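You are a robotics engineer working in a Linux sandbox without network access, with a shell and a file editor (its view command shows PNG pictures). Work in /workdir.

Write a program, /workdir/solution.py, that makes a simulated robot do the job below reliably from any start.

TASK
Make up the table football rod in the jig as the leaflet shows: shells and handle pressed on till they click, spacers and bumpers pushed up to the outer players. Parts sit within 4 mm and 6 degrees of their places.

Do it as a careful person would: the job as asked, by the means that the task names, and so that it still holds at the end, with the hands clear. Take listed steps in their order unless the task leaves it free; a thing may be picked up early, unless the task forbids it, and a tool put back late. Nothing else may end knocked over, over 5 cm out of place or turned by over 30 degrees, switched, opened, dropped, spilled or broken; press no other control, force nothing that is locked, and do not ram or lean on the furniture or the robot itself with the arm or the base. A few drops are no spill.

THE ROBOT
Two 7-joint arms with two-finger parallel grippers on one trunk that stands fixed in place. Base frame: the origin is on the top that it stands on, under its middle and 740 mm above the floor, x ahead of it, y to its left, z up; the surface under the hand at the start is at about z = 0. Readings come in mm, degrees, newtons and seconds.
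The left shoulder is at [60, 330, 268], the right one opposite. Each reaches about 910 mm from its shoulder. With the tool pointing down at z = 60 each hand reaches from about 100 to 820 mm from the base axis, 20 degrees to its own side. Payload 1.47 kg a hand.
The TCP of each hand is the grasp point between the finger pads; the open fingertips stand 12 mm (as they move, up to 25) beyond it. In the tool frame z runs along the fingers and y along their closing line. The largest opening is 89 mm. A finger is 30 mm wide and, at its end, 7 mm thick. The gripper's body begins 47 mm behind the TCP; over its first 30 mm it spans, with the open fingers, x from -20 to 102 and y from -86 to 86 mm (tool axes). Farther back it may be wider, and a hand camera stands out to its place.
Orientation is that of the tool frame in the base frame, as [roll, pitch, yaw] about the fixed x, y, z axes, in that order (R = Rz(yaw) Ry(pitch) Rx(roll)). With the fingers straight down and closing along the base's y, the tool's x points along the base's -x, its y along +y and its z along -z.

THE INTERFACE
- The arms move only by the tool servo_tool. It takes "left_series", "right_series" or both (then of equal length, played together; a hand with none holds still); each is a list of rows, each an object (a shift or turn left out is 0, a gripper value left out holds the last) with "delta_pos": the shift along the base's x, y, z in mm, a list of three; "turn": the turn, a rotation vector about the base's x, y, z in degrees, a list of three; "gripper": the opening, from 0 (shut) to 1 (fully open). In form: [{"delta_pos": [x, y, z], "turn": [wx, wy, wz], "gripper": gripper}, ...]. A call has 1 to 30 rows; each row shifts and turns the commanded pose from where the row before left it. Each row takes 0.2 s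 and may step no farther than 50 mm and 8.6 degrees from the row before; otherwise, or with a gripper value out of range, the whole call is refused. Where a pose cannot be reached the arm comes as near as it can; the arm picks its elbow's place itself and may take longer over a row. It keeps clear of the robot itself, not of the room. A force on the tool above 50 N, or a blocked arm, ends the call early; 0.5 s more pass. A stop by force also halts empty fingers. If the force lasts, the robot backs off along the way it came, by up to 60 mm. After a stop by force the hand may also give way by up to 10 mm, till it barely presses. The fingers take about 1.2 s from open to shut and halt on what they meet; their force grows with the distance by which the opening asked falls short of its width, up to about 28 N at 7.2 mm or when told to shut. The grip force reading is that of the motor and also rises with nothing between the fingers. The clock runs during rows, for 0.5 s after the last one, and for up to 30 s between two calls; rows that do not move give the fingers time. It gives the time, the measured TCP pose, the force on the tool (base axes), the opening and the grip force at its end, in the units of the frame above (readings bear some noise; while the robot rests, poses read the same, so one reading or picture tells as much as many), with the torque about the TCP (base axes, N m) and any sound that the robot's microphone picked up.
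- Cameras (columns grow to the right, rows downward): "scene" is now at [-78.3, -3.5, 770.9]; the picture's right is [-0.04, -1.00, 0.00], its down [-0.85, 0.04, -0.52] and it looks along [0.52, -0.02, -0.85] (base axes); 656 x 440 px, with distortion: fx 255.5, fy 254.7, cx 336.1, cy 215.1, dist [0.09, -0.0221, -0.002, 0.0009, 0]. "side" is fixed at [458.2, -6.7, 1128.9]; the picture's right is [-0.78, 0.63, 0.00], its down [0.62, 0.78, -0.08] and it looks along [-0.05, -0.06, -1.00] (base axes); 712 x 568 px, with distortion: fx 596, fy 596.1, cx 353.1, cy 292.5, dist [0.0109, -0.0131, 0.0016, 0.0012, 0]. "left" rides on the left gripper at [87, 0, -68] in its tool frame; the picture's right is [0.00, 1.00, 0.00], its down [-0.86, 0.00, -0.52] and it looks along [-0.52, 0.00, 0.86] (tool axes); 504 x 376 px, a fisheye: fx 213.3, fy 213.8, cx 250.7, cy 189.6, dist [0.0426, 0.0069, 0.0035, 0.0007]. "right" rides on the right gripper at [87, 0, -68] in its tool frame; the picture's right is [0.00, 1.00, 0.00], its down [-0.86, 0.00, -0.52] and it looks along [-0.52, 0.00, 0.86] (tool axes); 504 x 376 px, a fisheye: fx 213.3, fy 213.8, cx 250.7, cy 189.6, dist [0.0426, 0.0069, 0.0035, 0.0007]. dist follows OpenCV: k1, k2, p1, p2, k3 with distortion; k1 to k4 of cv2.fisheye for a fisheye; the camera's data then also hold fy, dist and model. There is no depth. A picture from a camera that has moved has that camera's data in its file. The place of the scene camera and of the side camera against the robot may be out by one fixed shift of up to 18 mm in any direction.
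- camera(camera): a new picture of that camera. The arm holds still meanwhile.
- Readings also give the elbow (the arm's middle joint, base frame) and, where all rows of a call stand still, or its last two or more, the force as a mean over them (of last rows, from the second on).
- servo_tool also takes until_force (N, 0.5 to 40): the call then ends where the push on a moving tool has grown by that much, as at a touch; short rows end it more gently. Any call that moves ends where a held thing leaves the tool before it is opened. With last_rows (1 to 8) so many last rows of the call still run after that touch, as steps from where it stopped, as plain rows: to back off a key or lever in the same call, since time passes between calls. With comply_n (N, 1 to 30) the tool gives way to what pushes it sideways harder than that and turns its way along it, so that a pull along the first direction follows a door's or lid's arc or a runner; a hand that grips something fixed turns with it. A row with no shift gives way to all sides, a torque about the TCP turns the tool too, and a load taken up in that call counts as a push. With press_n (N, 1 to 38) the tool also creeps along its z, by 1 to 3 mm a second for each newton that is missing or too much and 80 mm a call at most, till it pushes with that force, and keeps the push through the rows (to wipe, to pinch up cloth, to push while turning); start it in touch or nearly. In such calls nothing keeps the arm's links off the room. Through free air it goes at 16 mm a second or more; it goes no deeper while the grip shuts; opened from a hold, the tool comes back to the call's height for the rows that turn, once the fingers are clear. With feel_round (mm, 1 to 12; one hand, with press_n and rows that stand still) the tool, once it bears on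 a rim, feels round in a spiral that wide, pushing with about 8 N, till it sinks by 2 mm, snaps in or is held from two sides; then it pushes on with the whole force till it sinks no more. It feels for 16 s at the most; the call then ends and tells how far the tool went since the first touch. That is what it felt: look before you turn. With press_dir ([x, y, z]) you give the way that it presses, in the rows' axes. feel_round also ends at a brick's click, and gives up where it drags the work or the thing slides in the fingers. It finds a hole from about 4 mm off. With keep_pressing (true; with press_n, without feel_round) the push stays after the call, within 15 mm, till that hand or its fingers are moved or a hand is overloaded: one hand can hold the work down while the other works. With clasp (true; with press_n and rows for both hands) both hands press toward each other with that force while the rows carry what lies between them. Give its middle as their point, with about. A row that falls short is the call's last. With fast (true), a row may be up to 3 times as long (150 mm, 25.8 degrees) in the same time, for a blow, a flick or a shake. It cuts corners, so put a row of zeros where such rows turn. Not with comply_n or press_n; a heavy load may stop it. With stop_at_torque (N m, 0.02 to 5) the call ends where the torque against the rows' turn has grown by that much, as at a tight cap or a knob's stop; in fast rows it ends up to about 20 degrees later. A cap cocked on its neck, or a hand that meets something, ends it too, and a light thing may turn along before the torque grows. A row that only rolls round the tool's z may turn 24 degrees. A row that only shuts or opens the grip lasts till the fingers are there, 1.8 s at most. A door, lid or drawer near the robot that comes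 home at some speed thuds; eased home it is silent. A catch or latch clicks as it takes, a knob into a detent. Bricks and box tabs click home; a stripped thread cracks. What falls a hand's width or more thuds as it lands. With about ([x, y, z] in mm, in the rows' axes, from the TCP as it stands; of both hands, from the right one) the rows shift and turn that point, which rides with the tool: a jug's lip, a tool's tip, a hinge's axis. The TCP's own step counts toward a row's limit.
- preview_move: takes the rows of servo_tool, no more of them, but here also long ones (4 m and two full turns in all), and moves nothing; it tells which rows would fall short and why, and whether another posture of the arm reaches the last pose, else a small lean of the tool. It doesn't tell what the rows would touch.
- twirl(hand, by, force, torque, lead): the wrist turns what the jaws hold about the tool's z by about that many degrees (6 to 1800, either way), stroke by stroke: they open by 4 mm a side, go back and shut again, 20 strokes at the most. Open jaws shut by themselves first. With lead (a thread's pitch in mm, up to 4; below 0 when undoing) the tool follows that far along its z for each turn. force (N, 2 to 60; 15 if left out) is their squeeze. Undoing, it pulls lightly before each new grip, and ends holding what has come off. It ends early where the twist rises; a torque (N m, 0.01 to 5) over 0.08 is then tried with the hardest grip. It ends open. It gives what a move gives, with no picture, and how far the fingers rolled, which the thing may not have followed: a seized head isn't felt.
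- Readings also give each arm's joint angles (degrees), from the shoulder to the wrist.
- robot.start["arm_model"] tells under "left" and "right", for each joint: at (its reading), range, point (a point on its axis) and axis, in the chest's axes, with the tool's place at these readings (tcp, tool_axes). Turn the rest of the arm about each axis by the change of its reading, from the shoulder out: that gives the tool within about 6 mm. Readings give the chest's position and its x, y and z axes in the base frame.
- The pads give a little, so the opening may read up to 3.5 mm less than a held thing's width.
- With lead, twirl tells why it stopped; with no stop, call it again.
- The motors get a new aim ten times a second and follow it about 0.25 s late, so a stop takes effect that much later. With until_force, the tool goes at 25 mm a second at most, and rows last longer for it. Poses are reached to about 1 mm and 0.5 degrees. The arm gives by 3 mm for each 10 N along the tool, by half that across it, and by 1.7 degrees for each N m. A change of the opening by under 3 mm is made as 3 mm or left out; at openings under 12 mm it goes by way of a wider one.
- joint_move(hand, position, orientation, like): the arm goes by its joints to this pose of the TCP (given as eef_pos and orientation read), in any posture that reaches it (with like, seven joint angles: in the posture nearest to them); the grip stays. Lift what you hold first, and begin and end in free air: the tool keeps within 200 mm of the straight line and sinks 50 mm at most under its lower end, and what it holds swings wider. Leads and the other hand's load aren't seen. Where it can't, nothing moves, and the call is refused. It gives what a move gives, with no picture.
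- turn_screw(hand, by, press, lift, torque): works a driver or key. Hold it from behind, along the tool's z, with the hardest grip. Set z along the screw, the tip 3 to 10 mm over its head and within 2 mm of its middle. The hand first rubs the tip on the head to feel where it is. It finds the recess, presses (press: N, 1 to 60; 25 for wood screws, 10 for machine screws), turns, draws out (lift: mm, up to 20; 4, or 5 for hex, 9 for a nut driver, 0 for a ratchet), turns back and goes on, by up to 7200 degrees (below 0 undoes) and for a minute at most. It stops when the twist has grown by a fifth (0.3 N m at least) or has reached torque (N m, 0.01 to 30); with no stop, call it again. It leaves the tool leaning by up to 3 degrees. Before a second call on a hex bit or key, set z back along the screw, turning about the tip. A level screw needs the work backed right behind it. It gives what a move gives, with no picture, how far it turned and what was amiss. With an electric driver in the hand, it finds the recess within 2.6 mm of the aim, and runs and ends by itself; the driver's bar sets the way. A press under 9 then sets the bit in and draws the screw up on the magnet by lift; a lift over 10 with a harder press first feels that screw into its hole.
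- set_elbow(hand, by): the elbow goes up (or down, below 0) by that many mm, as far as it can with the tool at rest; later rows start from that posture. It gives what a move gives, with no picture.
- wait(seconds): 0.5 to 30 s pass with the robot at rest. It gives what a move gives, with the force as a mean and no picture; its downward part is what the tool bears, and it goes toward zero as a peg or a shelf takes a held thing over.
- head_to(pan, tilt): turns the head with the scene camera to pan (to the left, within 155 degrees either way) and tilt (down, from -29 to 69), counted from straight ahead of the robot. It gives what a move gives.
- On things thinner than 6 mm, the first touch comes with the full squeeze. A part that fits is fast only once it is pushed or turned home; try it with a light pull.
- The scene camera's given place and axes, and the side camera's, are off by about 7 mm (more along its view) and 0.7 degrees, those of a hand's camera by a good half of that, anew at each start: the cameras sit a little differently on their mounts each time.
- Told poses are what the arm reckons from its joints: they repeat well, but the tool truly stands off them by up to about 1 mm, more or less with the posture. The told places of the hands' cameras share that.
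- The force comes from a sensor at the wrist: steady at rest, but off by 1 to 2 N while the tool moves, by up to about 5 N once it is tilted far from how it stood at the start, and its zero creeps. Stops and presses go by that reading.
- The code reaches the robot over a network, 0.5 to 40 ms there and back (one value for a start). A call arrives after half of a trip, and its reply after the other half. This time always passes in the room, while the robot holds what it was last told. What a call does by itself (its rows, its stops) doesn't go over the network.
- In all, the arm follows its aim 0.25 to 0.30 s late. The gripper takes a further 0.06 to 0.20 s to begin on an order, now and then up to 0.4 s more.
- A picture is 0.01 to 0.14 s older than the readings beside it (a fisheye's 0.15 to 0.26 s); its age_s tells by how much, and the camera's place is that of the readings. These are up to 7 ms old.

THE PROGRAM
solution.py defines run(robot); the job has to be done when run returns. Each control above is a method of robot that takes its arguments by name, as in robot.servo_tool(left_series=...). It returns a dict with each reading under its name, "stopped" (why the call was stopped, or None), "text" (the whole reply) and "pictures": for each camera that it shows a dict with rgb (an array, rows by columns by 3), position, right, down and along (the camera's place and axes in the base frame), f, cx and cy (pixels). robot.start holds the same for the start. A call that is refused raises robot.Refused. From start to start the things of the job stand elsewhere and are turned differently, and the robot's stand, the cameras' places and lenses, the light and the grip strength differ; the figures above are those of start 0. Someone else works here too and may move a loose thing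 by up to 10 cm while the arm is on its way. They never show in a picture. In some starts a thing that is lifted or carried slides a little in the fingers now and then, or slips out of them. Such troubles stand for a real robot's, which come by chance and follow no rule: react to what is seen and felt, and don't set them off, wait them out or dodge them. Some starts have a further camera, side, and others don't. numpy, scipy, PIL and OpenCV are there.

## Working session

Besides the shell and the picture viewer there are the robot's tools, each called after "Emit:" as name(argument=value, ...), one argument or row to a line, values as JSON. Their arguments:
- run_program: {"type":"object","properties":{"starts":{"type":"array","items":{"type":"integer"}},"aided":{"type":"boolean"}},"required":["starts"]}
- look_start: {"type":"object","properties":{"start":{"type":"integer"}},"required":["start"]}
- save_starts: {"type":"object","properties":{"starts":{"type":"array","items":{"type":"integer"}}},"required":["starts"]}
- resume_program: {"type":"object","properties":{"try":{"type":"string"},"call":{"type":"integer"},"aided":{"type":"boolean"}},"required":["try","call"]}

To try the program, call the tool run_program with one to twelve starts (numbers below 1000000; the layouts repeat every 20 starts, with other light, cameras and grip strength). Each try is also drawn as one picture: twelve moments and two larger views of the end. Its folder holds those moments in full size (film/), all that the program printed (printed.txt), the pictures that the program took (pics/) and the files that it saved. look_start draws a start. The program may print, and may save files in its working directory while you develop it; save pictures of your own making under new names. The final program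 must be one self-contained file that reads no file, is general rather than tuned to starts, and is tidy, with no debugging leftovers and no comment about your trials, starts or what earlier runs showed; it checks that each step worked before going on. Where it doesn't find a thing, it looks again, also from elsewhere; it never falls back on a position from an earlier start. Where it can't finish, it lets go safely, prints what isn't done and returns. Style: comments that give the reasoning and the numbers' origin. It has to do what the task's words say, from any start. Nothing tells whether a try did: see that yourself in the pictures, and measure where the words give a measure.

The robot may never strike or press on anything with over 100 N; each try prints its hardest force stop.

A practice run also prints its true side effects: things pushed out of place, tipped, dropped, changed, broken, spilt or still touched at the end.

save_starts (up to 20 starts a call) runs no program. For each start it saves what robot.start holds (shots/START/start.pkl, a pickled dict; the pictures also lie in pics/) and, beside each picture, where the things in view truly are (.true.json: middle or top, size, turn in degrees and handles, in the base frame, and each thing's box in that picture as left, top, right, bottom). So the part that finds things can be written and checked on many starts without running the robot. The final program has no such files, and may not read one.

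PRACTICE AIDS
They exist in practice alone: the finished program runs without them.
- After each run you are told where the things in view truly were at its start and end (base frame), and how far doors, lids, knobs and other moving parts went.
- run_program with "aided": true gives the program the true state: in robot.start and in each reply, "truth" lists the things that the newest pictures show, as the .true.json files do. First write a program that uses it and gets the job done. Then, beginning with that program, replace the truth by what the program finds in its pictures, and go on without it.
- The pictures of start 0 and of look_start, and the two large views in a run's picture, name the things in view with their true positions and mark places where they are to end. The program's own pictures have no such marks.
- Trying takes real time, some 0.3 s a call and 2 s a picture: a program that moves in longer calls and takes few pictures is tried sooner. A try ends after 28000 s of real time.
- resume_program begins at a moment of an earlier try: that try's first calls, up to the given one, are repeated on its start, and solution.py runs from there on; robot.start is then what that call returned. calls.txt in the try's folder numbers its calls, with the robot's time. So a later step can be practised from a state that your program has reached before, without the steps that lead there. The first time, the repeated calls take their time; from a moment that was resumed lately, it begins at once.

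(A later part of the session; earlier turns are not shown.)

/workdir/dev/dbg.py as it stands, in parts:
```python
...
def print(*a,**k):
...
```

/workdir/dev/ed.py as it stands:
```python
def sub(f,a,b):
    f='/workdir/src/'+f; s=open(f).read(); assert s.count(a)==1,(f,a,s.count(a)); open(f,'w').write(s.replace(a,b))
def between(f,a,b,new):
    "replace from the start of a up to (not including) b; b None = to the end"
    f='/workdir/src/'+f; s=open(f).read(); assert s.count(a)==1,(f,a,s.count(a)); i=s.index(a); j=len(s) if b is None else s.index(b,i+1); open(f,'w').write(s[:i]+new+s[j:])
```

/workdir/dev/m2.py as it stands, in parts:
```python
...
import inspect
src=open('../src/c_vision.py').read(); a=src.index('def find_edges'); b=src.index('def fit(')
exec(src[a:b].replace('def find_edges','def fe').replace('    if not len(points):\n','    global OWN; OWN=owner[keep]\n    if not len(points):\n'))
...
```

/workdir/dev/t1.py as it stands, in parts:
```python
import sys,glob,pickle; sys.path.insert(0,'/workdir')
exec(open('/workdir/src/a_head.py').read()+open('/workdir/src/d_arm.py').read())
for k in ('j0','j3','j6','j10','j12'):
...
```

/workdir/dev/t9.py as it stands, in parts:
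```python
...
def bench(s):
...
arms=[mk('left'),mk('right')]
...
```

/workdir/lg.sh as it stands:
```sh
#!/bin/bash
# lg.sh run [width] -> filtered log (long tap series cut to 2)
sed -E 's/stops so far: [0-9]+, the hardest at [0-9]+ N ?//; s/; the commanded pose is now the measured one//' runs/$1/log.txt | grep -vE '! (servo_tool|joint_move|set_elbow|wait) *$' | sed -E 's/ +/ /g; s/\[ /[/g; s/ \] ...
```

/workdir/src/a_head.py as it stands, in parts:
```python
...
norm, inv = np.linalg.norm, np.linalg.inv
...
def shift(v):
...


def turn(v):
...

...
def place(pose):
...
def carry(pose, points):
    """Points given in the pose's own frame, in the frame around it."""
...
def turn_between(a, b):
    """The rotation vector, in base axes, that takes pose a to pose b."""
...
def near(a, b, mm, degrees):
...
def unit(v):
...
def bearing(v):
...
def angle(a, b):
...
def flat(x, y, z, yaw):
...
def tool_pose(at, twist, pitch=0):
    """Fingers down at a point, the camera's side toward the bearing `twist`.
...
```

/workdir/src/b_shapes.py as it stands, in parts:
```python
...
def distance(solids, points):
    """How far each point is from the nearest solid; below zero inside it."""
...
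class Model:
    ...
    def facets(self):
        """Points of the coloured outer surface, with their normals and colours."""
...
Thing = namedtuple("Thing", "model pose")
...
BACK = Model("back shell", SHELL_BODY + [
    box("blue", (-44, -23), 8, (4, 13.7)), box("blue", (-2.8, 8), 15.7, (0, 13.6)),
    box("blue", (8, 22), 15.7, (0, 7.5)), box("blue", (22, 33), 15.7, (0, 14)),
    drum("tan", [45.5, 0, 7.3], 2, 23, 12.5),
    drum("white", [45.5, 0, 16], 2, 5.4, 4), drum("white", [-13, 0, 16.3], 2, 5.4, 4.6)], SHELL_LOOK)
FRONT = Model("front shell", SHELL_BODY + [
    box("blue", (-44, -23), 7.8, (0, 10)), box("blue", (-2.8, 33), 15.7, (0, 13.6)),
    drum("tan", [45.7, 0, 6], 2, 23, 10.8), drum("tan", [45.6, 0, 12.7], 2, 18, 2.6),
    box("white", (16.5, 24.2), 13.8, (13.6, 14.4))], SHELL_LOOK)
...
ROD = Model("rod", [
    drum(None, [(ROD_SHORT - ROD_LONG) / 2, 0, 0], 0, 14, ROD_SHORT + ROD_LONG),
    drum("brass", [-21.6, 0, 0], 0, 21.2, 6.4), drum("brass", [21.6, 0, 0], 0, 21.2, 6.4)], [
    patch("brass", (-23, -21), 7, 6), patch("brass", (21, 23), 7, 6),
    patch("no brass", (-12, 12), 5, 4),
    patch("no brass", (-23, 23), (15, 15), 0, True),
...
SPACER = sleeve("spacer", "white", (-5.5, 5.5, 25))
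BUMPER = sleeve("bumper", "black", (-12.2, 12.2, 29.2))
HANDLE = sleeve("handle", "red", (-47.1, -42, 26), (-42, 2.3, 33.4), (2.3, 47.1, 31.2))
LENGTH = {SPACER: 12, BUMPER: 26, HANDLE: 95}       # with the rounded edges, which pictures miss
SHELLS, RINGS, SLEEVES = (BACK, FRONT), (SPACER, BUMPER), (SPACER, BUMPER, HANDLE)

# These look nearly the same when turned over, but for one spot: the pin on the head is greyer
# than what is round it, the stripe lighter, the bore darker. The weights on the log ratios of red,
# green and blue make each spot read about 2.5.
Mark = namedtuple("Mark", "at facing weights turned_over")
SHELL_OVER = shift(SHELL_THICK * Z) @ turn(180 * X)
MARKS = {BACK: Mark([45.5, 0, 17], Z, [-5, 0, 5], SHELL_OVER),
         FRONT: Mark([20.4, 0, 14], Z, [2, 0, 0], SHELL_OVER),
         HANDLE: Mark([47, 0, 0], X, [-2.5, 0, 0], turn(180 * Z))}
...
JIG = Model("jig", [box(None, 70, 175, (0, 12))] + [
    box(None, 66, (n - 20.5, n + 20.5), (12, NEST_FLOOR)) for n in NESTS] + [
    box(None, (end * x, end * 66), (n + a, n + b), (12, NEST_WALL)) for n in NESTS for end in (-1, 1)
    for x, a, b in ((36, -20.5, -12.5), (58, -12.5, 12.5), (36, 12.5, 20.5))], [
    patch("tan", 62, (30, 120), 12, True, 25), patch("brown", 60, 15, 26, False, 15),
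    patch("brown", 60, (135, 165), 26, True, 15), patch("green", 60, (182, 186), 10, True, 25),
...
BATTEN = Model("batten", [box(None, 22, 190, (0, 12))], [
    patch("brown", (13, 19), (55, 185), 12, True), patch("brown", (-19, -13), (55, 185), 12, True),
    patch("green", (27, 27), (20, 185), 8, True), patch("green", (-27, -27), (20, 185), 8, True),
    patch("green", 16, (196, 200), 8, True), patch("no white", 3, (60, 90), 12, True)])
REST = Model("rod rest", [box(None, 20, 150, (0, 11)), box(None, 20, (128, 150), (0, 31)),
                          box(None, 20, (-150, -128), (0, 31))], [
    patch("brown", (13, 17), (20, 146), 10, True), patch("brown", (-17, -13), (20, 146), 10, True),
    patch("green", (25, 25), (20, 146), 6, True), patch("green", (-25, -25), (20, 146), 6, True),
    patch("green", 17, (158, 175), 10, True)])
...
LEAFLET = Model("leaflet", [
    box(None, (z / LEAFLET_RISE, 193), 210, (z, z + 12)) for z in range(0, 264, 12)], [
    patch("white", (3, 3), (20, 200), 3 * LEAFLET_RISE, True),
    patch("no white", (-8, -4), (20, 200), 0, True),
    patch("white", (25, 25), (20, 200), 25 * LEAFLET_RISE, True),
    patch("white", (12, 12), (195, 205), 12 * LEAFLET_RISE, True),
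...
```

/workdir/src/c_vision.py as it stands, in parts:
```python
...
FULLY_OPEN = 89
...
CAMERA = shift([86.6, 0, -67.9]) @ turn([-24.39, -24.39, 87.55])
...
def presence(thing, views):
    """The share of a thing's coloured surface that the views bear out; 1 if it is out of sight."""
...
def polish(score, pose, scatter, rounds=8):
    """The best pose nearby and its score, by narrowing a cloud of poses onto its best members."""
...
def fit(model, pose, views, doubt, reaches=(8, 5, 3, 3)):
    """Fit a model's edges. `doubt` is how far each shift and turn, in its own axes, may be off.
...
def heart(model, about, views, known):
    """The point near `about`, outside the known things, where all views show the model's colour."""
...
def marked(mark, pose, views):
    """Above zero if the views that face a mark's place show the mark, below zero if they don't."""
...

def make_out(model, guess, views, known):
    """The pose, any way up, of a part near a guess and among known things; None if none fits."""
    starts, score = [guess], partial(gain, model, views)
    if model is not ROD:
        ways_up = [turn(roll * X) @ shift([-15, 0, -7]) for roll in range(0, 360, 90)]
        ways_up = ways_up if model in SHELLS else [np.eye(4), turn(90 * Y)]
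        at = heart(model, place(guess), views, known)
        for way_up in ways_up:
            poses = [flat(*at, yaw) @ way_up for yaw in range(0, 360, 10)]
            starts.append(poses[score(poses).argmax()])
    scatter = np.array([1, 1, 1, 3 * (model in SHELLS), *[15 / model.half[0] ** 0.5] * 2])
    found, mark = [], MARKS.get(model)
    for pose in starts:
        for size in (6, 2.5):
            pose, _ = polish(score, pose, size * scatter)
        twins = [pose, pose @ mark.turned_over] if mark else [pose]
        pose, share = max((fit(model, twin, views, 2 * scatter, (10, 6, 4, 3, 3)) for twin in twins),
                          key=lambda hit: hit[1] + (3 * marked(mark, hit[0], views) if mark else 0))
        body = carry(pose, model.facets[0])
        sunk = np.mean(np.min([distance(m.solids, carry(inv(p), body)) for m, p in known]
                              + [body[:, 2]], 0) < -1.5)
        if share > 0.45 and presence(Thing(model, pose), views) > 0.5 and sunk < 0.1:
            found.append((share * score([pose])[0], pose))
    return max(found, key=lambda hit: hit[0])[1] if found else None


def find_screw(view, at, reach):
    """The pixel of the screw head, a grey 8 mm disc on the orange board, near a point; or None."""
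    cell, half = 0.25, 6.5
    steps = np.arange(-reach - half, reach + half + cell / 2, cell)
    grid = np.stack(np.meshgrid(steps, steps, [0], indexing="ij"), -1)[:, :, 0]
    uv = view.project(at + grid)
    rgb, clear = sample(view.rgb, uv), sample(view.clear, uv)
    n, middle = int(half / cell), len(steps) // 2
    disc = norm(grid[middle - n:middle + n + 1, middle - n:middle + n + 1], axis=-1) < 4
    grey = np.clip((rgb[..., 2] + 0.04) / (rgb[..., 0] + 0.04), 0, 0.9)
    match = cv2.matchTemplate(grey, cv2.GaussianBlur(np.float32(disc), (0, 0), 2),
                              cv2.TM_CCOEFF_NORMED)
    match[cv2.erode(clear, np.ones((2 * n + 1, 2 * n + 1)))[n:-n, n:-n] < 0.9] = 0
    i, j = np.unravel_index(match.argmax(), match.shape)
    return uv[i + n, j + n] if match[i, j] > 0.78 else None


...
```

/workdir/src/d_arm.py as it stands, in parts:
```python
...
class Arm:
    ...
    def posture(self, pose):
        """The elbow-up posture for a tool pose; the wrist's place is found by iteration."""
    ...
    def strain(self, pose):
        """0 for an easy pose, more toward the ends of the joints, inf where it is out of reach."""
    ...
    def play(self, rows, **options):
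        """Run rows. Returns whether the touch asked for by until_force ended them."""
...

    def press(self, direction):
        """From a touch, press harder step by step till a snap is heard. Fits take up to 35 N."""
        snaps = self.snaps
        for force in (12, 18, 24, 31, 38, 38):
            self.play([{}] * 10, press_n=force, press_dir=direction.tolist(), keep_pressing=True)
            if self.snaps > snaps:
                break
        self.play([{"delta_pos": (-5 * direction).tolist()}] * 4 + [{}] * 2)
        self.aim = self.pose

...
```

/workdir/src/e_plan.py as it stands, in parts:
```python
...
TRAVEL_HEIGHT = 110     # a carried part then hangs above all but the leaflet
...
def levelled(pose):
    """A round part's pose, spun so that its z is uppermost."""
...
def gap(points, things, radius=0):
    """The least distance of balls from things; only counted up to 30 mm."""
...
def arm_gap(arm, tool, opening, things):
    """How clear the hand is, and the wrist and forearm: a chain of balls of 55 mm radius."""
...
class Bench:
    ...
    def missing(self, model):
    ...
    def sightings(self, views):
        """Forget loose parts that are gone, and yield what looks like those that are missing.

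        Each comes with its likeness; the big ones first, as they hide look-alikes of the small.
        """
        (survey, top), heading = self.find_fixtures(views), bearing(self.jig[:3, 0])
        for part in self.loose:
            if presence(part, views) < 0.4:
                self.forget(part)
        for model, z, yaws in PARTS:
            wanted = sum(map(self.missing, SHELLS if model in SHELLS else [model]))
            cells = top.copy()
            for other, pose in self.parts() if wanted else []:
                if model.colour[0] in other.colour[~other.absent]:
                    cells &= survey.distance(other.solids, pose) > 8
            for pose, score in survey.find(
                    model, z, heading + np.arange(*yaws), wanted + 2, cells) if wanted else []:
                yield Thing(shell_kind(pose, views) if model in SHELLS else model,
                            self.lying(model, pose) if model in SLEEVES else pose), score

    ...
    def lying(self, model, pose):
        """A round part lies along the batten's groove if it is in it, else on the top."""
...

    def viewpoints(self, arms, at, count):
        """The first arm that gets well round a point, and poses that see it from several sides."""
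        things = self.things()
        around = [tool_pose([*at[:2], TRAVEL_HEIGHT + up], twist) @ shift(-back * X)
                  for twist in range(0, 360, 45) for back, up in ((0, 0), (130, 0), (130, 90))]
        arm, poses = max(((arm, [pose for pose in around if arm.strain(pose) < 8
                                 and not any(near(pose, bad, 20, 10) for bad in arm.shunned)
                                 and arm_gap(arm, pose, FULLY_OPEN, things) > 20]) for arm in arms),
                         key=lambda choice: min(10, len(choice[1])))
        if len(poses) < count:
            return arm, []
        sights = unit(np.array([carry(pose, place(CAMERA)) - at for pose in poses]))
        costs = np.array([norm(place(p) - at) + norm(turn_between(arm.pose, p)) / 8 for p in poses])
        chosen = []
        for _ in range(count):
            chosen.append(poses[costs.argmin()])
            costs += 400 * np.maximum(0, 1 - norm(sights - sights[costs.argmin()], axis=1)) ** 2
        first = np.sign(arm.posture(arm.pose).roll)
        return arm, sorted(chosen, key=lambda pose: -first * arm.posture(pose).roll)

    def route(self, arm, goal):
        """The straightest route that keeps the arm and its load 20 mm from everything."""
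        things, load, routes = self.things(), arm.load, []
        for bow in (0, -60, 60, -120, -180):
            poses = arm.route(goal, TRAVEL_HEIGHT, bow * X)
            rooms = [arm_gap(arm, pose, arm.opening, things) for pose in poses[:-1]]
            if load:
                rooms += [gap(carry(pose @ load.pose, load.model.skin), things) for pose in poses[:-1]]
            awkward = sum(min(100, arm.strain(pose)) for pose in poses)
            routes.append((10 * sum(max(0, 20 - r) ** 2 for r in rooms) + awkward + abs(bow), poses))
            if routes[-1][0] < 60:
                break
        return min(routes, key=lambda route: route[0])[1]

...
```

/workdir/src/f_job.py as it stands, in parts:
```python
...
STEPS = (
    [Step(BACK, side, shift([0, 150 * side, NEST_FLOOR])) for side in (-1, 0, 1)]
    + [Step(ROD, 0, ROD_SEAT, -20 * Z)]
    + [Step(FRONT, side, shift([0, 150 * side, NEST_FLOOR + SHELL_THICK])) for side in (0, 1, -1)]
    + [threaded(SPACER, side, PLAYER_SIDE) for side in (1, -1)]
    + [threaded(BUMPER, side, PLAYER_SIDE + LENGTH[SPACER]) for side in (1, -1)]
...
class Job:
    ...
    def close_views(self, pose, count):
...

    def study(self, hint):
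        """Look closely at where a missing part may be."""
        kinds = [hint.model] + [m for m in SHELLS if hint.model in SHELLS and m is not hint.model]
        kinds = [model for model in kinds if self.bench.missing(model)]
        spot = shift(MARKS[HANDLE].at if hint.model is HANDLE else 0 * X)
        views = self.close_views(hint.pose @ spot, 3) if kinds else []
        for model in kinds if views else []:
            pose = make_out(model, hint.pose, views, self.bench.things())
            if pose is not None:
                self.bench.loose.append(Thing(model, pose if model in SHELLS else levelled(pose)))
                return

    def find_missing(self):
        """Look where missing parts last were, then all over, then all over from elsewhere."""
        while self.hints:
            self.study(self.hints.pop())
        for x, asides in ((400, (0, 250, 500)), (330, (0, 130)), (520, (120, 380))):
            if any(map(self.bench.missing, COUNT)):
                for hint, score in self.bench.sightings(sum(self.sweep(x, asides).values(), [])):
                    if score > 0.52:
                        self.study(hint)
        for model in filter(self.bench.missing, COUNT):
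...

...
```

```bash
cd /workdir; grep -n -B8 -A6 feel_round runs/020_start2/solution.py | cut -c1-260 | tail -30; ./lg.sh 021_start20 | tail -60
```

```text
6-    def do(rows,**k):
7-        r=robot.servo_tool(right_series=rows,**k); S['p']=np.array(r[h+'_eef_pos']); S['r']=r; return r
8-    def show(tag):
9-        r=S['r']; print(tag,r['clock'],S['p'],np.array(r[h+'_force']),*T(r['truth']),*[l[:260] for l in r['text'].split('\n') if not l.startswith(('clock','left_','right_','chest','head ','every row','left j','right j')) and 'as was asked' not in l])
10-    do([{}]); show('0'); p0=np.array([207.5,-361,50.5])
11-    for i,(dx,dz,F) in enumerate(((2,0,6),(0,-3,6),(-2,2.5,8),(3,2,4),(-1.5,-1,4))):
12-        do([{'delta_pos':list(p0+[dx,0,dz]-S['p'])},{}])
13-        do([{'delta_pos':[0,1.5,0]}]*10,until_force=3); show('touch')
14:        r=do([{}]*30,press_n=F,press_dir=[0,1,0],feel_round=5); show('round')
15-        if i==0: print([k for k in r if not k.startswith(('left','right'))],r['stopped'])
16-        n=int((S['p'][1]-p0[1])/5)+1
17-        do([{'delta_pos':[0,(p0[1]-S['p'][1])/n,0]}]*n+[{}])
18-    show('end')
c312 TAKE right spacer cost 30 w 25 [436.5 -267.2 22.5] tw 89/0 -> [254.9 -262.3 38] tw 90/10
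c315 fit locate spacer [54] [-2.7 -0.3 0.1 0 0 0] share 1.00 pres 0.98 err [0.2 0.3 0.6] 75.2 tilt 90
c323 fit see_load spacer [55] [0 0 -0.3 0 0.1 0] share 0.67 pres 0.50 err [-0.3 0.1 -0.3] 89.0 tilt 90
c326 feel thread r [0 22 0] -> False went [-0.3 22.2 0.3] at [257 -383 54.2] F [-0.1 0.3 0] g 24.8
c327 feel bring r [0.2 103 0] -> False went [-0.1 105 0.4] at [257.2 -278.2 54.3] F [0.1 0.3 0.2] g 24.8
c335 feel push r [0.1 29 0] -> True went [0.2 23.5 -0.1] at [258 -282.5 55.8] F [0.1 -1.5 0.3] g 17.6
c337 PUSH the right spacer short -0.5 snapped False tw 90/10 seat-truth err [-0.1 -1.3 1] 89.9 tilt 90
c341 TAKE left bumper cost 22 w 30 [437.4 -47.1 25] tw -91/0 -> [255.6 100.7 38] tw -90/0
c344 fit locate bumper [56] [6 1.2 0.3 0 0 0.1] share 0.92 pres 0.98 err [0.6 -0.2 0.3] 89.3 tilt 90
c351 fit see_load bumper [57] [0 0 -0.5 0 0 -0] share 0.96 pres 0.96 err [0.2 -0.1 0.2] -79.3 tilt 90
c354 feel thread l [0 -22 0] -> False went [-0.2 -21.9 -0.1] at [255.5 145.9 51.4] F [0.1 -0.1 0] g 29.6
c355 feel bring l [-0.1 -33 0] -> False went [-0.1 -33.4 -0.5] at [255.6 112.4 51] F [0 0.1 0] g 29.6
c363 feel push l [0 -23.6 0] -> True went [-0.1 -18 -0.3] at [255.6 128.3 55.9] F [-0.2 0.8 0.6] g 17.6
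c365 PUSH the left bumper short -0.4 snapped False tw -91/0 seat-truth err [0.6 0.7 1] 89.9 tilt 90
c369 TAKE right bumper cost 28 w 30 [437.2 -322.4 25] tw 89/0 -> [254.9 -281.3 38] tw 90/10
c372 fit locate bumper [58] [-6.4 1.3 0.2 0 0 0] share 0.88 pres 0.97 err [0.3 0 0.2] -89.7 tilt 90
c379 fit see_load bumper [59] [0 0 -0.5 0 0 -0] share 0.96 pres 0.97 err [0.4 -0.4 0.1] -88.1 tilt 90
c382 feel thread r [0 22 0] -> True went [0.4 14.1 0.2] at [257.2 -398.8 51.5] F [-0.3 -0.1 -0.5] g 29.1
c384 feel thread r [0 22 0] -> True went [-0.1 14.1 -0.4] at [257.9 -398.8 51.7] F [0.1 0.5 -0.8] g 29.6
  ...21 c422 feel thread r [0 22 0] -> True went [0.2 12.3 0.3] at [255.7 -400.6 55.9] F [-0.1 -1.3 0] g 29.6
c423 PRINT Setback: the right bumper does not go over the rod's end.
c427 feel set_down r [0 0 -30] -> True went [-0.3 -0.2 -24.7] at [436 -323.1 39] F [0 0.2 0] g 29.6
c437 fit inspect rod [60, 61] [2 0.2 -0.9 0 0 -0.1] share 0.48 pres 0.41 err [-0.4 -0.5 -0.9] -0.1 tilt 90
c444 feel centre_rod r [0 -2 0] -> False went [0.2 -1.9 0.9] at [254.8 -135.9 50.1] F [-0.2 0.9 -0.1] g 13.6
c451 fit inspect rod [62, 63] [0.3 1.1 -1 0 0 -0.1] share 0.55 pres 0.40 err [-1.3 -0.3 -1] -0.1 tilt 90
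c455 fit inspect front [64, 65] [0.1 0.8 0 1.8 -0.6 0.4] share 0.82 pres 0.75 err [-0.1 -0.4 0.2] 0.4 tilt 0
c459 fit inspect front [66, 67] [-0.5 -0.1 -0.3 0.3 -0.2 0.5] share 0.81 pres 0.77 err [0.5 0.8 -0.1] 0.5 tilt 0
c465 fit inspect front [68, 69] [0.4 0 -0.5 1.3 -0.4 0.3] share 0.84 pres 0.76 err [0.1 -0.2 -0.3] 0.3 tilt 0
c472 feel push r [0 12 0] -> True went [0.2 6.7 1] at [258.1 -282.3 56.9] F [0.3 -1 -0.5] g 18.4
c474 PUSH the right spacer short -0.7 snapped False tw 90/10 seat-truth err [-0.1 -1.3 1] -89.1 tilt 90
c480 feel push l [0 -12 0] -> True went [0.4 -6.5 0] at [256 128.2 56.2] F [0.2 1 0.4] g 17.6
c482 PUSH the left bumper short -0.5 snapped False tw -90/0 seat-truth err [1.6 0.7 1] 89.9 tilt 90
c486 TAKE right bumper cost 38 w 30 [436.3 -323 25.2] tw 89/0 -> [254.9 -281.3 38] tw 90/20
c489 fit locate bumper [70] [-3.5 1 0.2 0 0 -0] share 0.93 pres 0.96 err [0.5 0.1 0.3] -84.6 tilt 90
c496 fit see_load bumper [71] [0 0 -0.5 0 0 0] share 0.96 pres 0.96 err [0.2 0.5 -0] -89.9 tilt 90
c499 feel thread r [0 22 0] -> True went [0.9 14.3 -0.5] at [260.1 -399.4 50.5] F [0.2 -0.6 -0.3] g 29.1
c501 feel thread r [0 22 0] -> False went [-0.3 22.5 -0] at [260.2 -391.2 51.6] F [0.1 -0.3 -1] g 29.6
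c502 feel bring r [0.2 98 0] -> False went [-0.7 98.5 0.5] at [259.8 -293.2 52.1] F [0.1 -1.3 -2.2] g 29.6
c510 feel push r [0 23.5 0] -> True went [0.4 18.4 0.1] at [258.2 -308.1 56] F [0.2 -1.5 -0.2] g 17.6
c512 PUSH the right bumper short -0.9 snapped False tw 90/10 seat-truth err [-0.1 -1.3 1] 89.9 tilt 90
c515 TAKE right handle cost 43 w 33 [437.1 -160 25.9] tw 90/0 -> [254.7 -392.8 38] tw 90/20
c518 fit locate handle [72] [-1.4 -0.3 -0.1 0 -0.4 0.3] share 0.99 pres 1.00 err [-0.1 -0.1 -1.1] -1.2 tilt 89
c525 fit see_load handle [73] [-0.2 -0.4 -0.2 0 0.2 -0.1] share 0.98 pres 0.89 err [-0.1 -0.4 -0.9] 85.9 tilt 89
c528 feel thread r [0 22 0] -> False went [-0.2 22.4 0] at [258.7 -425.6 50.1] F [-0.2 -0.4 -1] g 32.8
c529 feel bring r [0 27 0] -> False went [-0.5 27.1 -0.7] at [258.5 -398.9 49.4] F [0.4 -1.3 -2.3] g 32.8
c537 feel push r [0 17.9 0] -> True went [0.5 12.8 0.8] at [255.1 -454.2 51.3] F [0 -0.6 -0.5] g 0.0
c540 ! servo_tool heard: snap 24
c543 PUSH the handle short -0.8 snapped True tw -90/0 seat-truth err [-1.3 -2.8 0] 89.9 tilt 90
c551 fit inspect rod [74, 75] [2.3 0.2 0 0 0 -0.1] share 0.55 pres 0.48 err [-0.5 -0.2 -0] -0.1 tilt 90
c558 feel centre_rod r [0 -2.3 0] -> False went [-0.4 -1.8 0.2] at [254.2 -135.5 50.3] F [0.1 1.2 0.6] g 13.6
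c565 fit inspect rod [76, 77] [-0.1 1.4 -0.7 0 0 -0] share 0.50 pres 0.42 err [-0.6 0.3 -0.7] -0.1 tilt 90
c571 fit inspect front [78, 79] [-0.4 0.6 0.1 -0.9 -0.5 0.1] share 0.85 pres 0.72 err [-0.6 -0.3 0.3] 0.1 tilt 0
c575 fit inspect front [80, 81] [-0.2 -0.7 -0.1 0.8 -0.5 0.1] share 0.88 pres 0.76 err [-0.3 0.2 0.1] 0.0 tilt 0
c581 fit inspect front [82, 83] [0.1 0 -0.1 1.5 -0.3 -0] share 0.88 pres 0.77 err [-0.2 0.8 0.1] -0.1 tilt 0
c587 feel push l [0 -12 0] -> True went [0.1 -6.4 0.4] at [255.7 128.3 56.6] F [0.1 1.2 0.8] g 17.6
c589 PUSH the left bumper short -0.4 snapped False tw -90/0 seat-truth err [1.6 0.7 1] 89.9 tilt 90
c596 feel push r [0 12 0] -> True went [0.1 6.8 0.3] at [257.9 -308.2 56.2] F [-0.2 -1.3 -0.4] g 17.6
c598 PUSH the right bumper short -0.8 snapped False tw 90/10 seat-truth err [0.9 -1.3 1] 89.9 tilt 90
c602 PRINT The rod is made up.
c602 END real 1680 cpu 93
```

```bash
cd /workdir; cp -r src src_v2a; cd dev; cat > /tmp/e1.py <<'EOF'
from ed import *
# ---- vision: both kinds of shell compete
between('c_vision.py','def make_out(','def find_screw(','''def make_out(model, guess, views, known):
    """The part, any way up, that lies near a guess among known things; None if none fits.

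    A shell comes out as the other kind if it shows that kind's mark.
    """
    starts, score = [guess], partial(gain, model, views)
    if model is not ROD:
        ways_up = [turn(roll * X) @ shift([-15, 0, -7]) for roll in range(0, 360, 90)]
        ways_up = ways_up if model in SHELLS else [np.eye(4), turn(90 * Y)]
        at = heart(model, place(guess), views, known)
        for way_up in ways_up:
            poses = [flat(*at, yaw) @ way_up for yaw in range(0, 360, 10)]
            starts.append(poses[score(poses).argmax()])
    scatter = np.array([1, 1, 1, 3 * (model in SHELLS), *[15 / model.half[0] ** 0.5] * 2])

    def reading(kind, pose):
        pose, share = fit(kind, pose, views, 2 * scatter, (10, 6, 4, 3, 3))
        evidence = 3 * marked(MARKS[kind], pose, views) if kind in MARKS else 0
        return share + evidence + 0.3 * (kind is model), share, Thing(kind, pose)

    found = []
    for pose in starts:
        for size in (6, 2.5):
            pose, _ = polish(score, pose, size * scatter)
        twins = [pose, pose @ MARKS[model].turned_over] if model in MARKS else [pose]
        _, share, part = max((reading(kind, twin) for kind in akin(model) for twin in twins),
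                             key=lambda hit: hit[0])
        body = carry(part.pose, model.facets[0])
        sunk = np.mean(np.min([distance(m.solids, carry(inv(p), body)) for m, p in known]
                              + [body[:, 2]], 0) < -1.5)
        if share > 0.45 and presence(part, views) > 0.5 and sunk < 0.1:
            found.append((share * score([part.pose])[0], part))
    return max(found, key=lambda hit: hit[0])[1] if found else None


''')
sub('b_shapes.py','''SHELLS, RINGS, SLEEVES = (BACK, FRONT), (SPACER, BUMPER), (SPACER, BUMPER, HANDLE)

''','''SHELLS, RINGS, SLEEVES = (BACK, FRONT), (SPACER, BUMPER), (SPACER, BUMPER, HANDLE)


def akin(model):
    return SHELLS if model in SHELLS else (model,)


''')
sub('e_plan.py','sum(map(self.missing, SHELLS if model in SHELLS else [model]))','sum(map(self.missing, akin(model)))')
# ---- viewpoints
between('e_plan.py','    def viewpoints(','    def route(','''    def viewpoints(self, arms, at, count):
        """The first arm that gets well round a point, and poses that see it from several sides."""
        things = self.things()
        around = [tool_pose([*at[:2], TRAVEL_HEIGHT + up], twist) @ shift(-back * X) @ turn(pitch * Y)
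                  for twist in range(0, 360, 45)
                  for back, up, pitch in ((0, 0, 0), (80, 30, 0), (-30, 0, -20), (130, 0, 25))]
        arm, poses = max(((arm, [pose for pose in around if arm.strain(pose) < 8
                                 and not any(near(pose, bad, 20, 10) for bad in arm.shunned)
                                 and arm_gap(arm, pose, FULLY_OPEN, things) > 20]) for arm in arms),
                         key=lambda choice: min(14, len(choice[1])))
        sights = unit(np.reshape([carry(pose, place(CAMERA)) - at for pose in poses], (-1, 3)))
        costs = np.array([norm(place(pose) - at) + angle(pose[:3, 2], -Z)
                          + norm(turn_between(arm.pose, pose)) / 8 for pose in poses])
        chosen = []
        for _ in range(min(count, len(poses))):
            chosen.append(poses[costs.argmin()])
            costs += 500 * np.maximum(0, 1 - norm(sights - sights[costs.argmin()], axis=1)) ** 2
        first = np.sign(arm.posture(arm.pose).roll)
        return arm, sorted(chosen, key=lambda pose: -first * arm.posture(pose).roll)

''')
EOF
cp /tmp/e1.py _e.py; python3 _e.py; cat > t10.py <<'EOF'
from t9 import *
for s in (0,1,2,3,9,15,16,17):
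    B=bench(s); o=[]
    for st in STEPS[3:7]:
        at=place(B.jig@st.seat)
        for A in (arms,arms[::-1]):
            a,P=B.viewpoints(A,at,2); S=[carry(p,place(CAMERA))-at for p in P]
            o.append('%s%.0f(%.0f,%.0f)'%(a.name[0],angle(*S),angle(S[0],Z),angle(S[1],Z)))
    print(s,*o)
EOF
python3 t10.py
```

```text
0 l58(32,32) r58(32,32) l58(32,32) r58(32,32) l58(32,32) r58(32,32) l58(32,32) r58(32,32)
1 l58(32,32) r58(32,32) l58(32,32) r58(32,32) l58(32,32) r58(32,32) l67(52,52) r67(52,52)
2 l58(32,32) r58(32,32) l58(32,32) r58(32,32) l58(32,32) r58(32,32) l58(32,32) r58(32,32)
3 l58(32,32) r58(32,32) l58(32,32) r58(32,32) l58(32,32) r58(32,32) l58(32,32) r58(32,32)
9 l58(32,32) r58(32,32) l58(32,32) r58(32,32) l58(32,32) r58(32,32) l58(32,32) l58(32,32)
15 l58(32,32) r58(32,32) l58(32,32) l58(32,32) l58(32,32) r58(32,32) l93(52,52) r67(52,52)
16 l58(32,32) r58(32,32) l58(32,32) l58(32,32) l58(32,32) r58(32,32) l93(52,52) r67(52,52)
17 l58(32,32) r58(32,32) l58(32,32) r58(32,32) l67(52,52) l67(52,52) l58(32,32) r58(32,32)
```

```bash
cd /workdir/dev; cat > _e.py <<'EOF'
from ed import *
sub('d_arm.py','''    def press(self, direction):''','''    def feel_round(self, direction):
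        """From a touch on a rim, spiral till the hole is found, and go on into it."""
        self.play([{}] * 30, press_n=6, press_dir=direction.tolist(), feel_round=5)
        self.aim = self.pose

    def press(self, direction):''')

between('f_job.py','    def study(self, hint):','    def find_missing(','''    def study(self, hint):
        """Look closely at where a missing part may be."""
        model = next(filter(self.bench.missing, (hint.model, *akin(hint.model))), None)
        spot = shift(MARKS[HANDLE].at if model is HANDLE else 0 * X)
        views = self.close_views(hint.pose @ spot, 3) if model else []
        part = make_out(model, hint.pose, views, self.bench.things()) if len(views) > 1 else None
        if part and self.bench.missing(part.model):
            self.bench.loose.append(self.bench.settled(part))

''')
sub('e_plan.py','''    def viewpoints(self, arms, at, count):''','''    def settled(self, part):
        """A part that is seen to lie about flat lies just so: this takes out the views' error."""
        model, pose = part
        if model in SHELLS:
            rest = flat(*pose[:2, 3], 0, bearing(pose[:3, 0]))
        else:
            pose = levelled(pose)
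            rest = self.lying(model, pose)
        return Thing(model, rest if near(rest, pose, 3.5, 20 if model in RINGS else 6) else pose)

    def on_jig(self, part):
        return gap(carry(part.pose, part.model.skin) * [1, 1, 0], [Thing(JIG, self.jig)]) < 1

    def viewpoints(self, arms, at, count):''')
EOF
python3 _e.py; cat > t11.py <<'EOF'
from t9 import *
for s in range(20):
    B=bench(s)
    print(s,'jig gap',[(p.model.name[:2],round(gap(carry(p.pose,p.model.skin)*[1,1,0],[Thing(JIG,B.jig)]))) for p in B.loose if gap(carry(p.pose,p.model.skin)*[1,1,0],[Thing(JIG,B.jig)])<30],
      'rest',carry(inv(B.jig),place(B.fixtures[REST].pose))[:2].round(),round(bearing(B.fixtures[REST].pose[:3,0])),'batten',carry(inv(B.jig),place(B.fixtures[BATTEN].pose))[:2].round(),round(bearing(B.fixtures[BATTEN].pose[:3,0])),'leaf',carry(inv(B.jig),place(B.fixtures[LEAFLET].pose))[:2].round(),
      'rod in rest',[carry(inv(B.fixtures[REST].pose),place(p.pose)).round() for p in B.loose if p.model is ROD])
EOF
python3 t11.py
```

```text
0 jig gap [] rest [127.   5.] -3 batten [197. -68.] 0 leaf [252.  23.] rod in rest [array([-1., 30., 30.])]
1 jig gap [] rest [130. -31.] -2 batten [219.   6.] -4 leaf [301. -43.] rod in rest [array([-1., 29., 30.])]
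2 jig gap [] rest [141.  23.] 1 batten [237.  -2.] 0 leaf [291.  17.] rod in rest [array([-0., 31., 30.])]
3 jig gap [('ba', 18)] rest [145. -41.] -1 batten [240. -10.] -10 leaf [314. -13.] rod in rest [array([ 0., 31., 30.])]
4 jig gap [('fr', 27)] rest [116. -25.] -1 batten [215. -17.] 2 leaf [ 283. -120.] rod in rest [array([-1., 29., 30.])]
5 jig gap [] rest [138. -19.] 1 batten [215.  28.] 5 leaf [272. -69.] rod in rest [array([-1., 31., 30.])]
6 jig gap [] rest [113. -26.] -2 batten [240. -59.] 6 leaf [311. -32.] rod in rest [array([-1., 30., 30.])]
7 jig gap [] rest [117. -77.] 0 batten [179. -69.] 0 leaf [ 274. -135.] rod in rest [array([ 0., 30., 30.])]
8 jig gap [] rest [122. -30.] 0 batten [243. -58.] 1 leaf [286. -42.] rod in rest [array([-1., 30., 30.])]
9 jig gap [] rest [133. -30.] 0 batten [235.   2.] -2 leaf [303. -79.] rod in rest [array([ 0., 30., 30.])]
10 jig gap [] rest [144. -67.] 1 batten [215. -57.] 2 leaf [266. -63.] rod in rest [array([-1., 30., 30.])]
11 jig gap [] rest [113.  11.] -1 batten [197. -22.] -4 leaf [ 298. -134.] rod in rest [array([-1., 29., 30.])]
12 jig gap [] rest [124. -22.] 2 batten [222. -15.] -1 leaf [275. -34.] rod in rest [array([-1., 30., 30.])]
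13 jig gap [('ro', 30)] rest [110. -84.] -2 batten [191. -28.] -3 leaf [292.  13.] rod in rest [array([ 0., 30., 30.])]
14 jig gap [] rest [132. -21.] 5 batten [221. -53.] 0 leaf [282. -32.] rod in rest [array([-1., 31., 30.])]
15 jig gap [('ro', 24)] rest [106. -25.] 0 batten [ 182. -134.] 0 leaf [299. -60.] rod in rest [array([-1., 30., 30.])]
16 jig gap [] rest [133. -67.] 3 batten [213. -83.] 4 leaf [293. -81.] rod in rest [array([-0., 31., 30.])]
17 jig gap [] rest [134. -74.] -2 batten [217. -26.] 0 leaf [294. -59.] rod in rest [array([ 0., 30., 30.])]
18 jig gap [] rest [122. -67.] 1 batten [192. -51.] 3 leaf [278.  12.] rod in rest [array([-1., 31., 30.])]
19 jig gap [] rest [135. -50.] -2 batten [227. -24.] -8 leaf [299. -28.] rod in rest [array([-1., 29., 30.])]
```

```bash
cd /workdir; for r in 24 35; do echo == $r; ./lg.sh 021_start$r 170 | grep -E "handle" | grep -vE "^ *$" | tail -n +2 | head -24; done
```

```text
== 24
c407 TAKE right handle cost 39 w 33 [455.2 -109.2 25.7] tw -88/1 -> [254.7 -392.6 38] tw 90/10
c410 fit locate handle [60] [-1.5 0.5 -0.4 0 -0.4 0.4] share 0.71 pres 0.95 err [-0.3 0.8 -1.6] -0.1 tilt 89
c417 fit see_load handle [61] [0 -0.3 2.8 0 -4.3 0.2] share 0.85 pres 0.94 err [0.6 -0.7 0.9] -89.7 tilt 90
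c462 PRINT Setback: the handle does not go over the rod's end.
c525 TAKE right handle cost 49 w 33 [454.7 -108.2 25.4] tw -88/1 -> [254.7 -392.6 38] tw 90/20
c528 fit locate handle [72] [-0.5 0.7 -0.2 0 -0.3 1.9] share 0.75 pres 0.95 err [0.3 1.1 -1.9] 20.6 tilt 89
c535 fit see_load handle [73] [0 -0.3 1.5 0 -3.4 -1.3] share 0.84 pres 0.90 err [0.5 -1.3 -0.4] 87.6 tilt 91
c580 PRINT Setback: the handle does not go over the rod's end.
c643 TAKE right handle cost 59 w 33 [455.3 -108.9 25.1] tw 94/1 -> [254.7 -392.6 38] tw -90/10
c646 fit locate handle [84] [2.7 -0.2 -0.3 0 0 1] share 0.86 pres 1.00 err [0.1 -1.1 -2.1] -26.8 tilt 89
c653 fit see_load handle [85] [0.2 0.2 -0.6 0 -3.1 -0.7] share 0.84 pres 0.86 err [0.3 1 -2.7] 86.9 tilt 90
c698 PRINT Setback: the handle does not go over the rod's end.
c763 TAKE right handle cost 59 w 33 [456.1 -111.1 24.9] tw -86/1 -> [254.7 -392.6 38] tw 90/30
c766 fit locate handle [96] [-2.5 0.4 0.1 0 -0.1 1.8] share 0.78 pres 0.96 err [-0.1 1.7 -2] -79.1 tilt 89
c773 fit see_load handle [97] [0 -0.4 2.4 0 -3.3 -0.3] share 0.88 pres 0.92 err [0.9 -0.9 0.5] 87.9 tilt 91
c818 PRINT Setback: the handle does not go over the rod's end.
c882 TAKE right handle cost 70 w 33 [455.9 -109.3 25] tw -85/1 -> [254.7 -392.6 38] tw 90/40
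c885 fit locate handle [108] [-2.2 0.1 0.1 0 -0.1 0.9] share 0.70 pres 0.96 err [-0.8 1.4 -1.9] -87.6 tilt 90
c892 fit see_load handle [109] [0 -0.3 2.5 0 -3.3 0] share 0.89 pres 0.91 err [0.6 -0.6 0.3] 86.8 tilt 91
c937 PRINT Setback: the handle does not go over the rod's end.
c1001 TAKE right handle cost 79 w 33 [455.2 -109.6 25.1] tw 94/1 -> [254.7 -392.6 38] tw -90/30
c1004 fit locate handle [120] [2.2 0.2 -0.3 0 0.1 2.4] share 0.88 pres 1.00 err [0.1 -0.5 -2.2] -87.1 tilt 90
c1011 fit see_load handle [121] [0.2 0.4 0.3 0 -2 -0.1] share 0.80 pres 0.87 err [-1.6 0.9 -1.4] 88.1 tilt 91
c1056 PRINT Setback: the handle does not go over the rod's end.
== 35
c441 TAKE right handle cost 147 w 33 [321.8 -175.3 26.5] tw -91/2 -> [155.3 -342.3 38] tw 90/30
c445 fit locate handle [61] [1.5 -0.2 0 0 0 -0.2] share 0.69 pres 0.95 err [-0.4 -0.3 -0.5] -1.5 tilt 89
c453 fit see_load handle [62] [0.2 0.2 1.7 0 -2.6 0.5] share 0.52 pres 0.92 err [0.6 0.5 0.8] 87.2 tilt 90
c497 PRINT Setback: the handle does not go over the rod's end.
c567 TAKE right handle cost 148 w 33 [321.6 -176.3 26.5] tw -92/2 -> [155.3 -342.3 38] tw 90/40
c571 fit locate handle [73] [2 0.7 0.1 0 -0.1 0.6] share 0.80 pres 0.98 err [0.5 -0.8 -0.4] 72.7 tilt 89
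c579 fit see_load handle [74] [0.2 -0.2 2.2 0 -2.5 -0.4] share 0.59 pres 0.92 err [0.7 0.6 1.3] 86.2 tilt 91
c624 PRINT Setback: the handle does not go over the rod's end.
c692 TAKE right handle cost 164 w 33 [323.5 -175.8 26.6] tw -90/2 -> [155.3 -342.3 38] tw 90/30
c696 fit locate handle [85] [1.9 -0.4 0.1 0 0.1 -0.3] share 0.71 pres 0.96 err [-0.9 -1.2 -0.4] -75.0 tilt 89
c704 fit see_load handle [86] [0.2 0.2 0.8 0 -1.5 0.4] share 0.56 pres 0.92 err [0.5 1 1] 88.5 tilt 90
c748 PRINT Setback: the handle does not go over the rod's end.
c815 TAKE right handle cost 166 w 33 [322.1 -175.2 26.6] tw 88/2 -> [155.3 -342.3 38] tw -90/30
c818 fit locate handle [97] [9.5 0 -0.4 0 0.2 0.6] share 0.92 pres 0.99 err [0.1 -0.3 -0.7] -75.4 tilt 89
c825 fit see_load handle [98] [0 -0.1 1.4 0 1.1 -0.4] share 0.93 pres 0.75 err [0.4 0.4 0.3] 89.5 tilt 91
c869 PRINT Setback: the handle does not go over the rod's end.
c933 PRINT Setback: no hand can bring the handle to its place.
c943 STUDY handle [109, 110, 111] [323.1 -175.3 26.3] -> [323.1 -174 25.3] up [0 0 1] err [0.1 0 -1.7] -77.2 tilt 89
c989 PRINT Setback: no hand can bring the handle to its place.
c1000 STUDY handle [120, 121, 122] [323.1 -174 25.3] -> [323 -174.2 26.2] up [0 0 1] err [0 -0.2 -0.8] -77.5 tilt 89
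c1046 TAKE right handle cost 163 w 33 [323 -174.2 26.2] tw -91/0 -> [155.3 -342.3 38] tw -90/40
c1050 fit locate handle [131] [9.9 0.8 -0.1 0 0.4 1.1] share 0.94 pres 0.95 err [0.2 2.6 -1] -77.1 tilt 89
c1057 fit see_load handle [132] [0 -0.1 0.9 0 2.2 -0.3] share 0.95 pres 0.79 err [-0.4 3 -0.5] 89.0 tilt 89
c1076 PUSH the handle short -0.9 snapped True tw -90/40 seat-truth err [-1.7 -2.3 0] -89.9 tilt 90
```

```bash
cd /workdir; awk '$1>="c41" && $1<="c442" && length($1)==4' runs/021_start35/log.txt | cut -c1-260 | sed -E 's/ +/ /g' | head -40; echo; grep -E "^c9(0|1|2|3)[0-9] " runs/021_start35/log.txt | sed -E 's/ +/ /g' | cut -c1-250 | head -30
```

```text
c410 764s fit locate bumper [59] [ 1.5 3.7 0.2 0. -0. 0. ] share 0.93 pres 0.96 err [ 0.3 -0.4 0.2] 50.9 tilt 90
c417 774s fit see_load bumper [60] [-0.1 -0. -3.2 -0. -0. -0.2] share 0.88 pres 0.92 err [-2. -0.4 -0.5] 89.4 tilt 90
c421 781s feel thread r [-0. 22. 0.] -> True went [ 0.4 15.7 -0. ] at [ 184. -347. 62.] F [-0.7 0. -0.9] g 22.8
c423 785s feel thread r [-0. 22. 0.] -> True went [-0.1 15.3 -0.2] at [ 185. -347.4 61.7] F [-0.5 -0.5 -0.7] g 22.8
c425 788s feel thread r [-0. 22. 0.] -> True went [-0.1 14.7 -0.4] at [ 183.7 -348. 63.1] F [-1. -0.4 -1.7] g 22.8
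c427 793s feel thread r [-0. 22. 0.] -> False went [ 0.3 22.5 1. ] at [ 183.8 -340.2 61.6] F [-0.4 -0.2 -0.6] g 22.8
c428 799s feel bring r [-0.1 90. 0. ] -> False went [ 0.1 90.1 0.8] at [ 183.6 -250.6 61.4] F [-1.9 -1.4 0.5] g 25.9
c436 816s feel push r [-0. 31.9 0. ] -> True went [-0.5 26.5 0.1] at [ 170.5 -258.2 47.2] F [-0.8 -1.8 -0.1] g 17.6
c438 819s PUSH the right bumper short -0.6 snapped False tw 90/60 seat-truth err [-0.8 -0.8 1. ] -89.9 tilt 90
c441 822s TAKE right handle cost 147 w 33 [ 321.8 -175.3 26.5] tw -91/2 -> [ 155.3 -342.3 38. ] tw 90/30

c903 1661s fit inspect front shell [103, 104] [-0.2 0.6 0.2 0.6 -0.3 -0. ] share 0.87 pres 0.76 err [ 0.8 -0.4 0.4] 0.1 tilt 0
c907 1667s fit inspect front shell [105, 106] [ 0. -0.8 -0.1 1.4 -0.3 -0.2] share 0.88 pres 0.75 err [0.9 0.2 0.1] -0.1 tilt 0
c914 1686s fit inspect front shell [107, 108] [ 0.1 0.4 -0.2 0.6 0.4 0.3] share 0.92 pres 0.81 err [0.2 0.9 0. ] 0.2 tilt 0
c921 1699s feel push l [ 0. -12. 0.] -> True went [-0.1 -6.7 -0.5] at [161.6 178.8 54.6] F [ 0.6 1.2 -0.1] g 17.6
c923 1701s PUSH the left bumper short -0.7 snapped False tw -90/20 seat-truth err [0.8 1.2 1. ] -89.9 tilt 90
c931 1718s feel push r [-0. 12. 0.] -> True went [0.6 6.7 0.4] at [ 164.9 -258.1 54.1] F [-0.3 -1.6 -0.2] g 18.4
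c933 1720s PUSH the right bumper short -0.7 snapped False tw 90/30 seat-truth err [ 0.2 -0.8 1. ] -89.9 tilt 90
c933 1720s PRINT Setback: no hand can bring the handle to its place.
```

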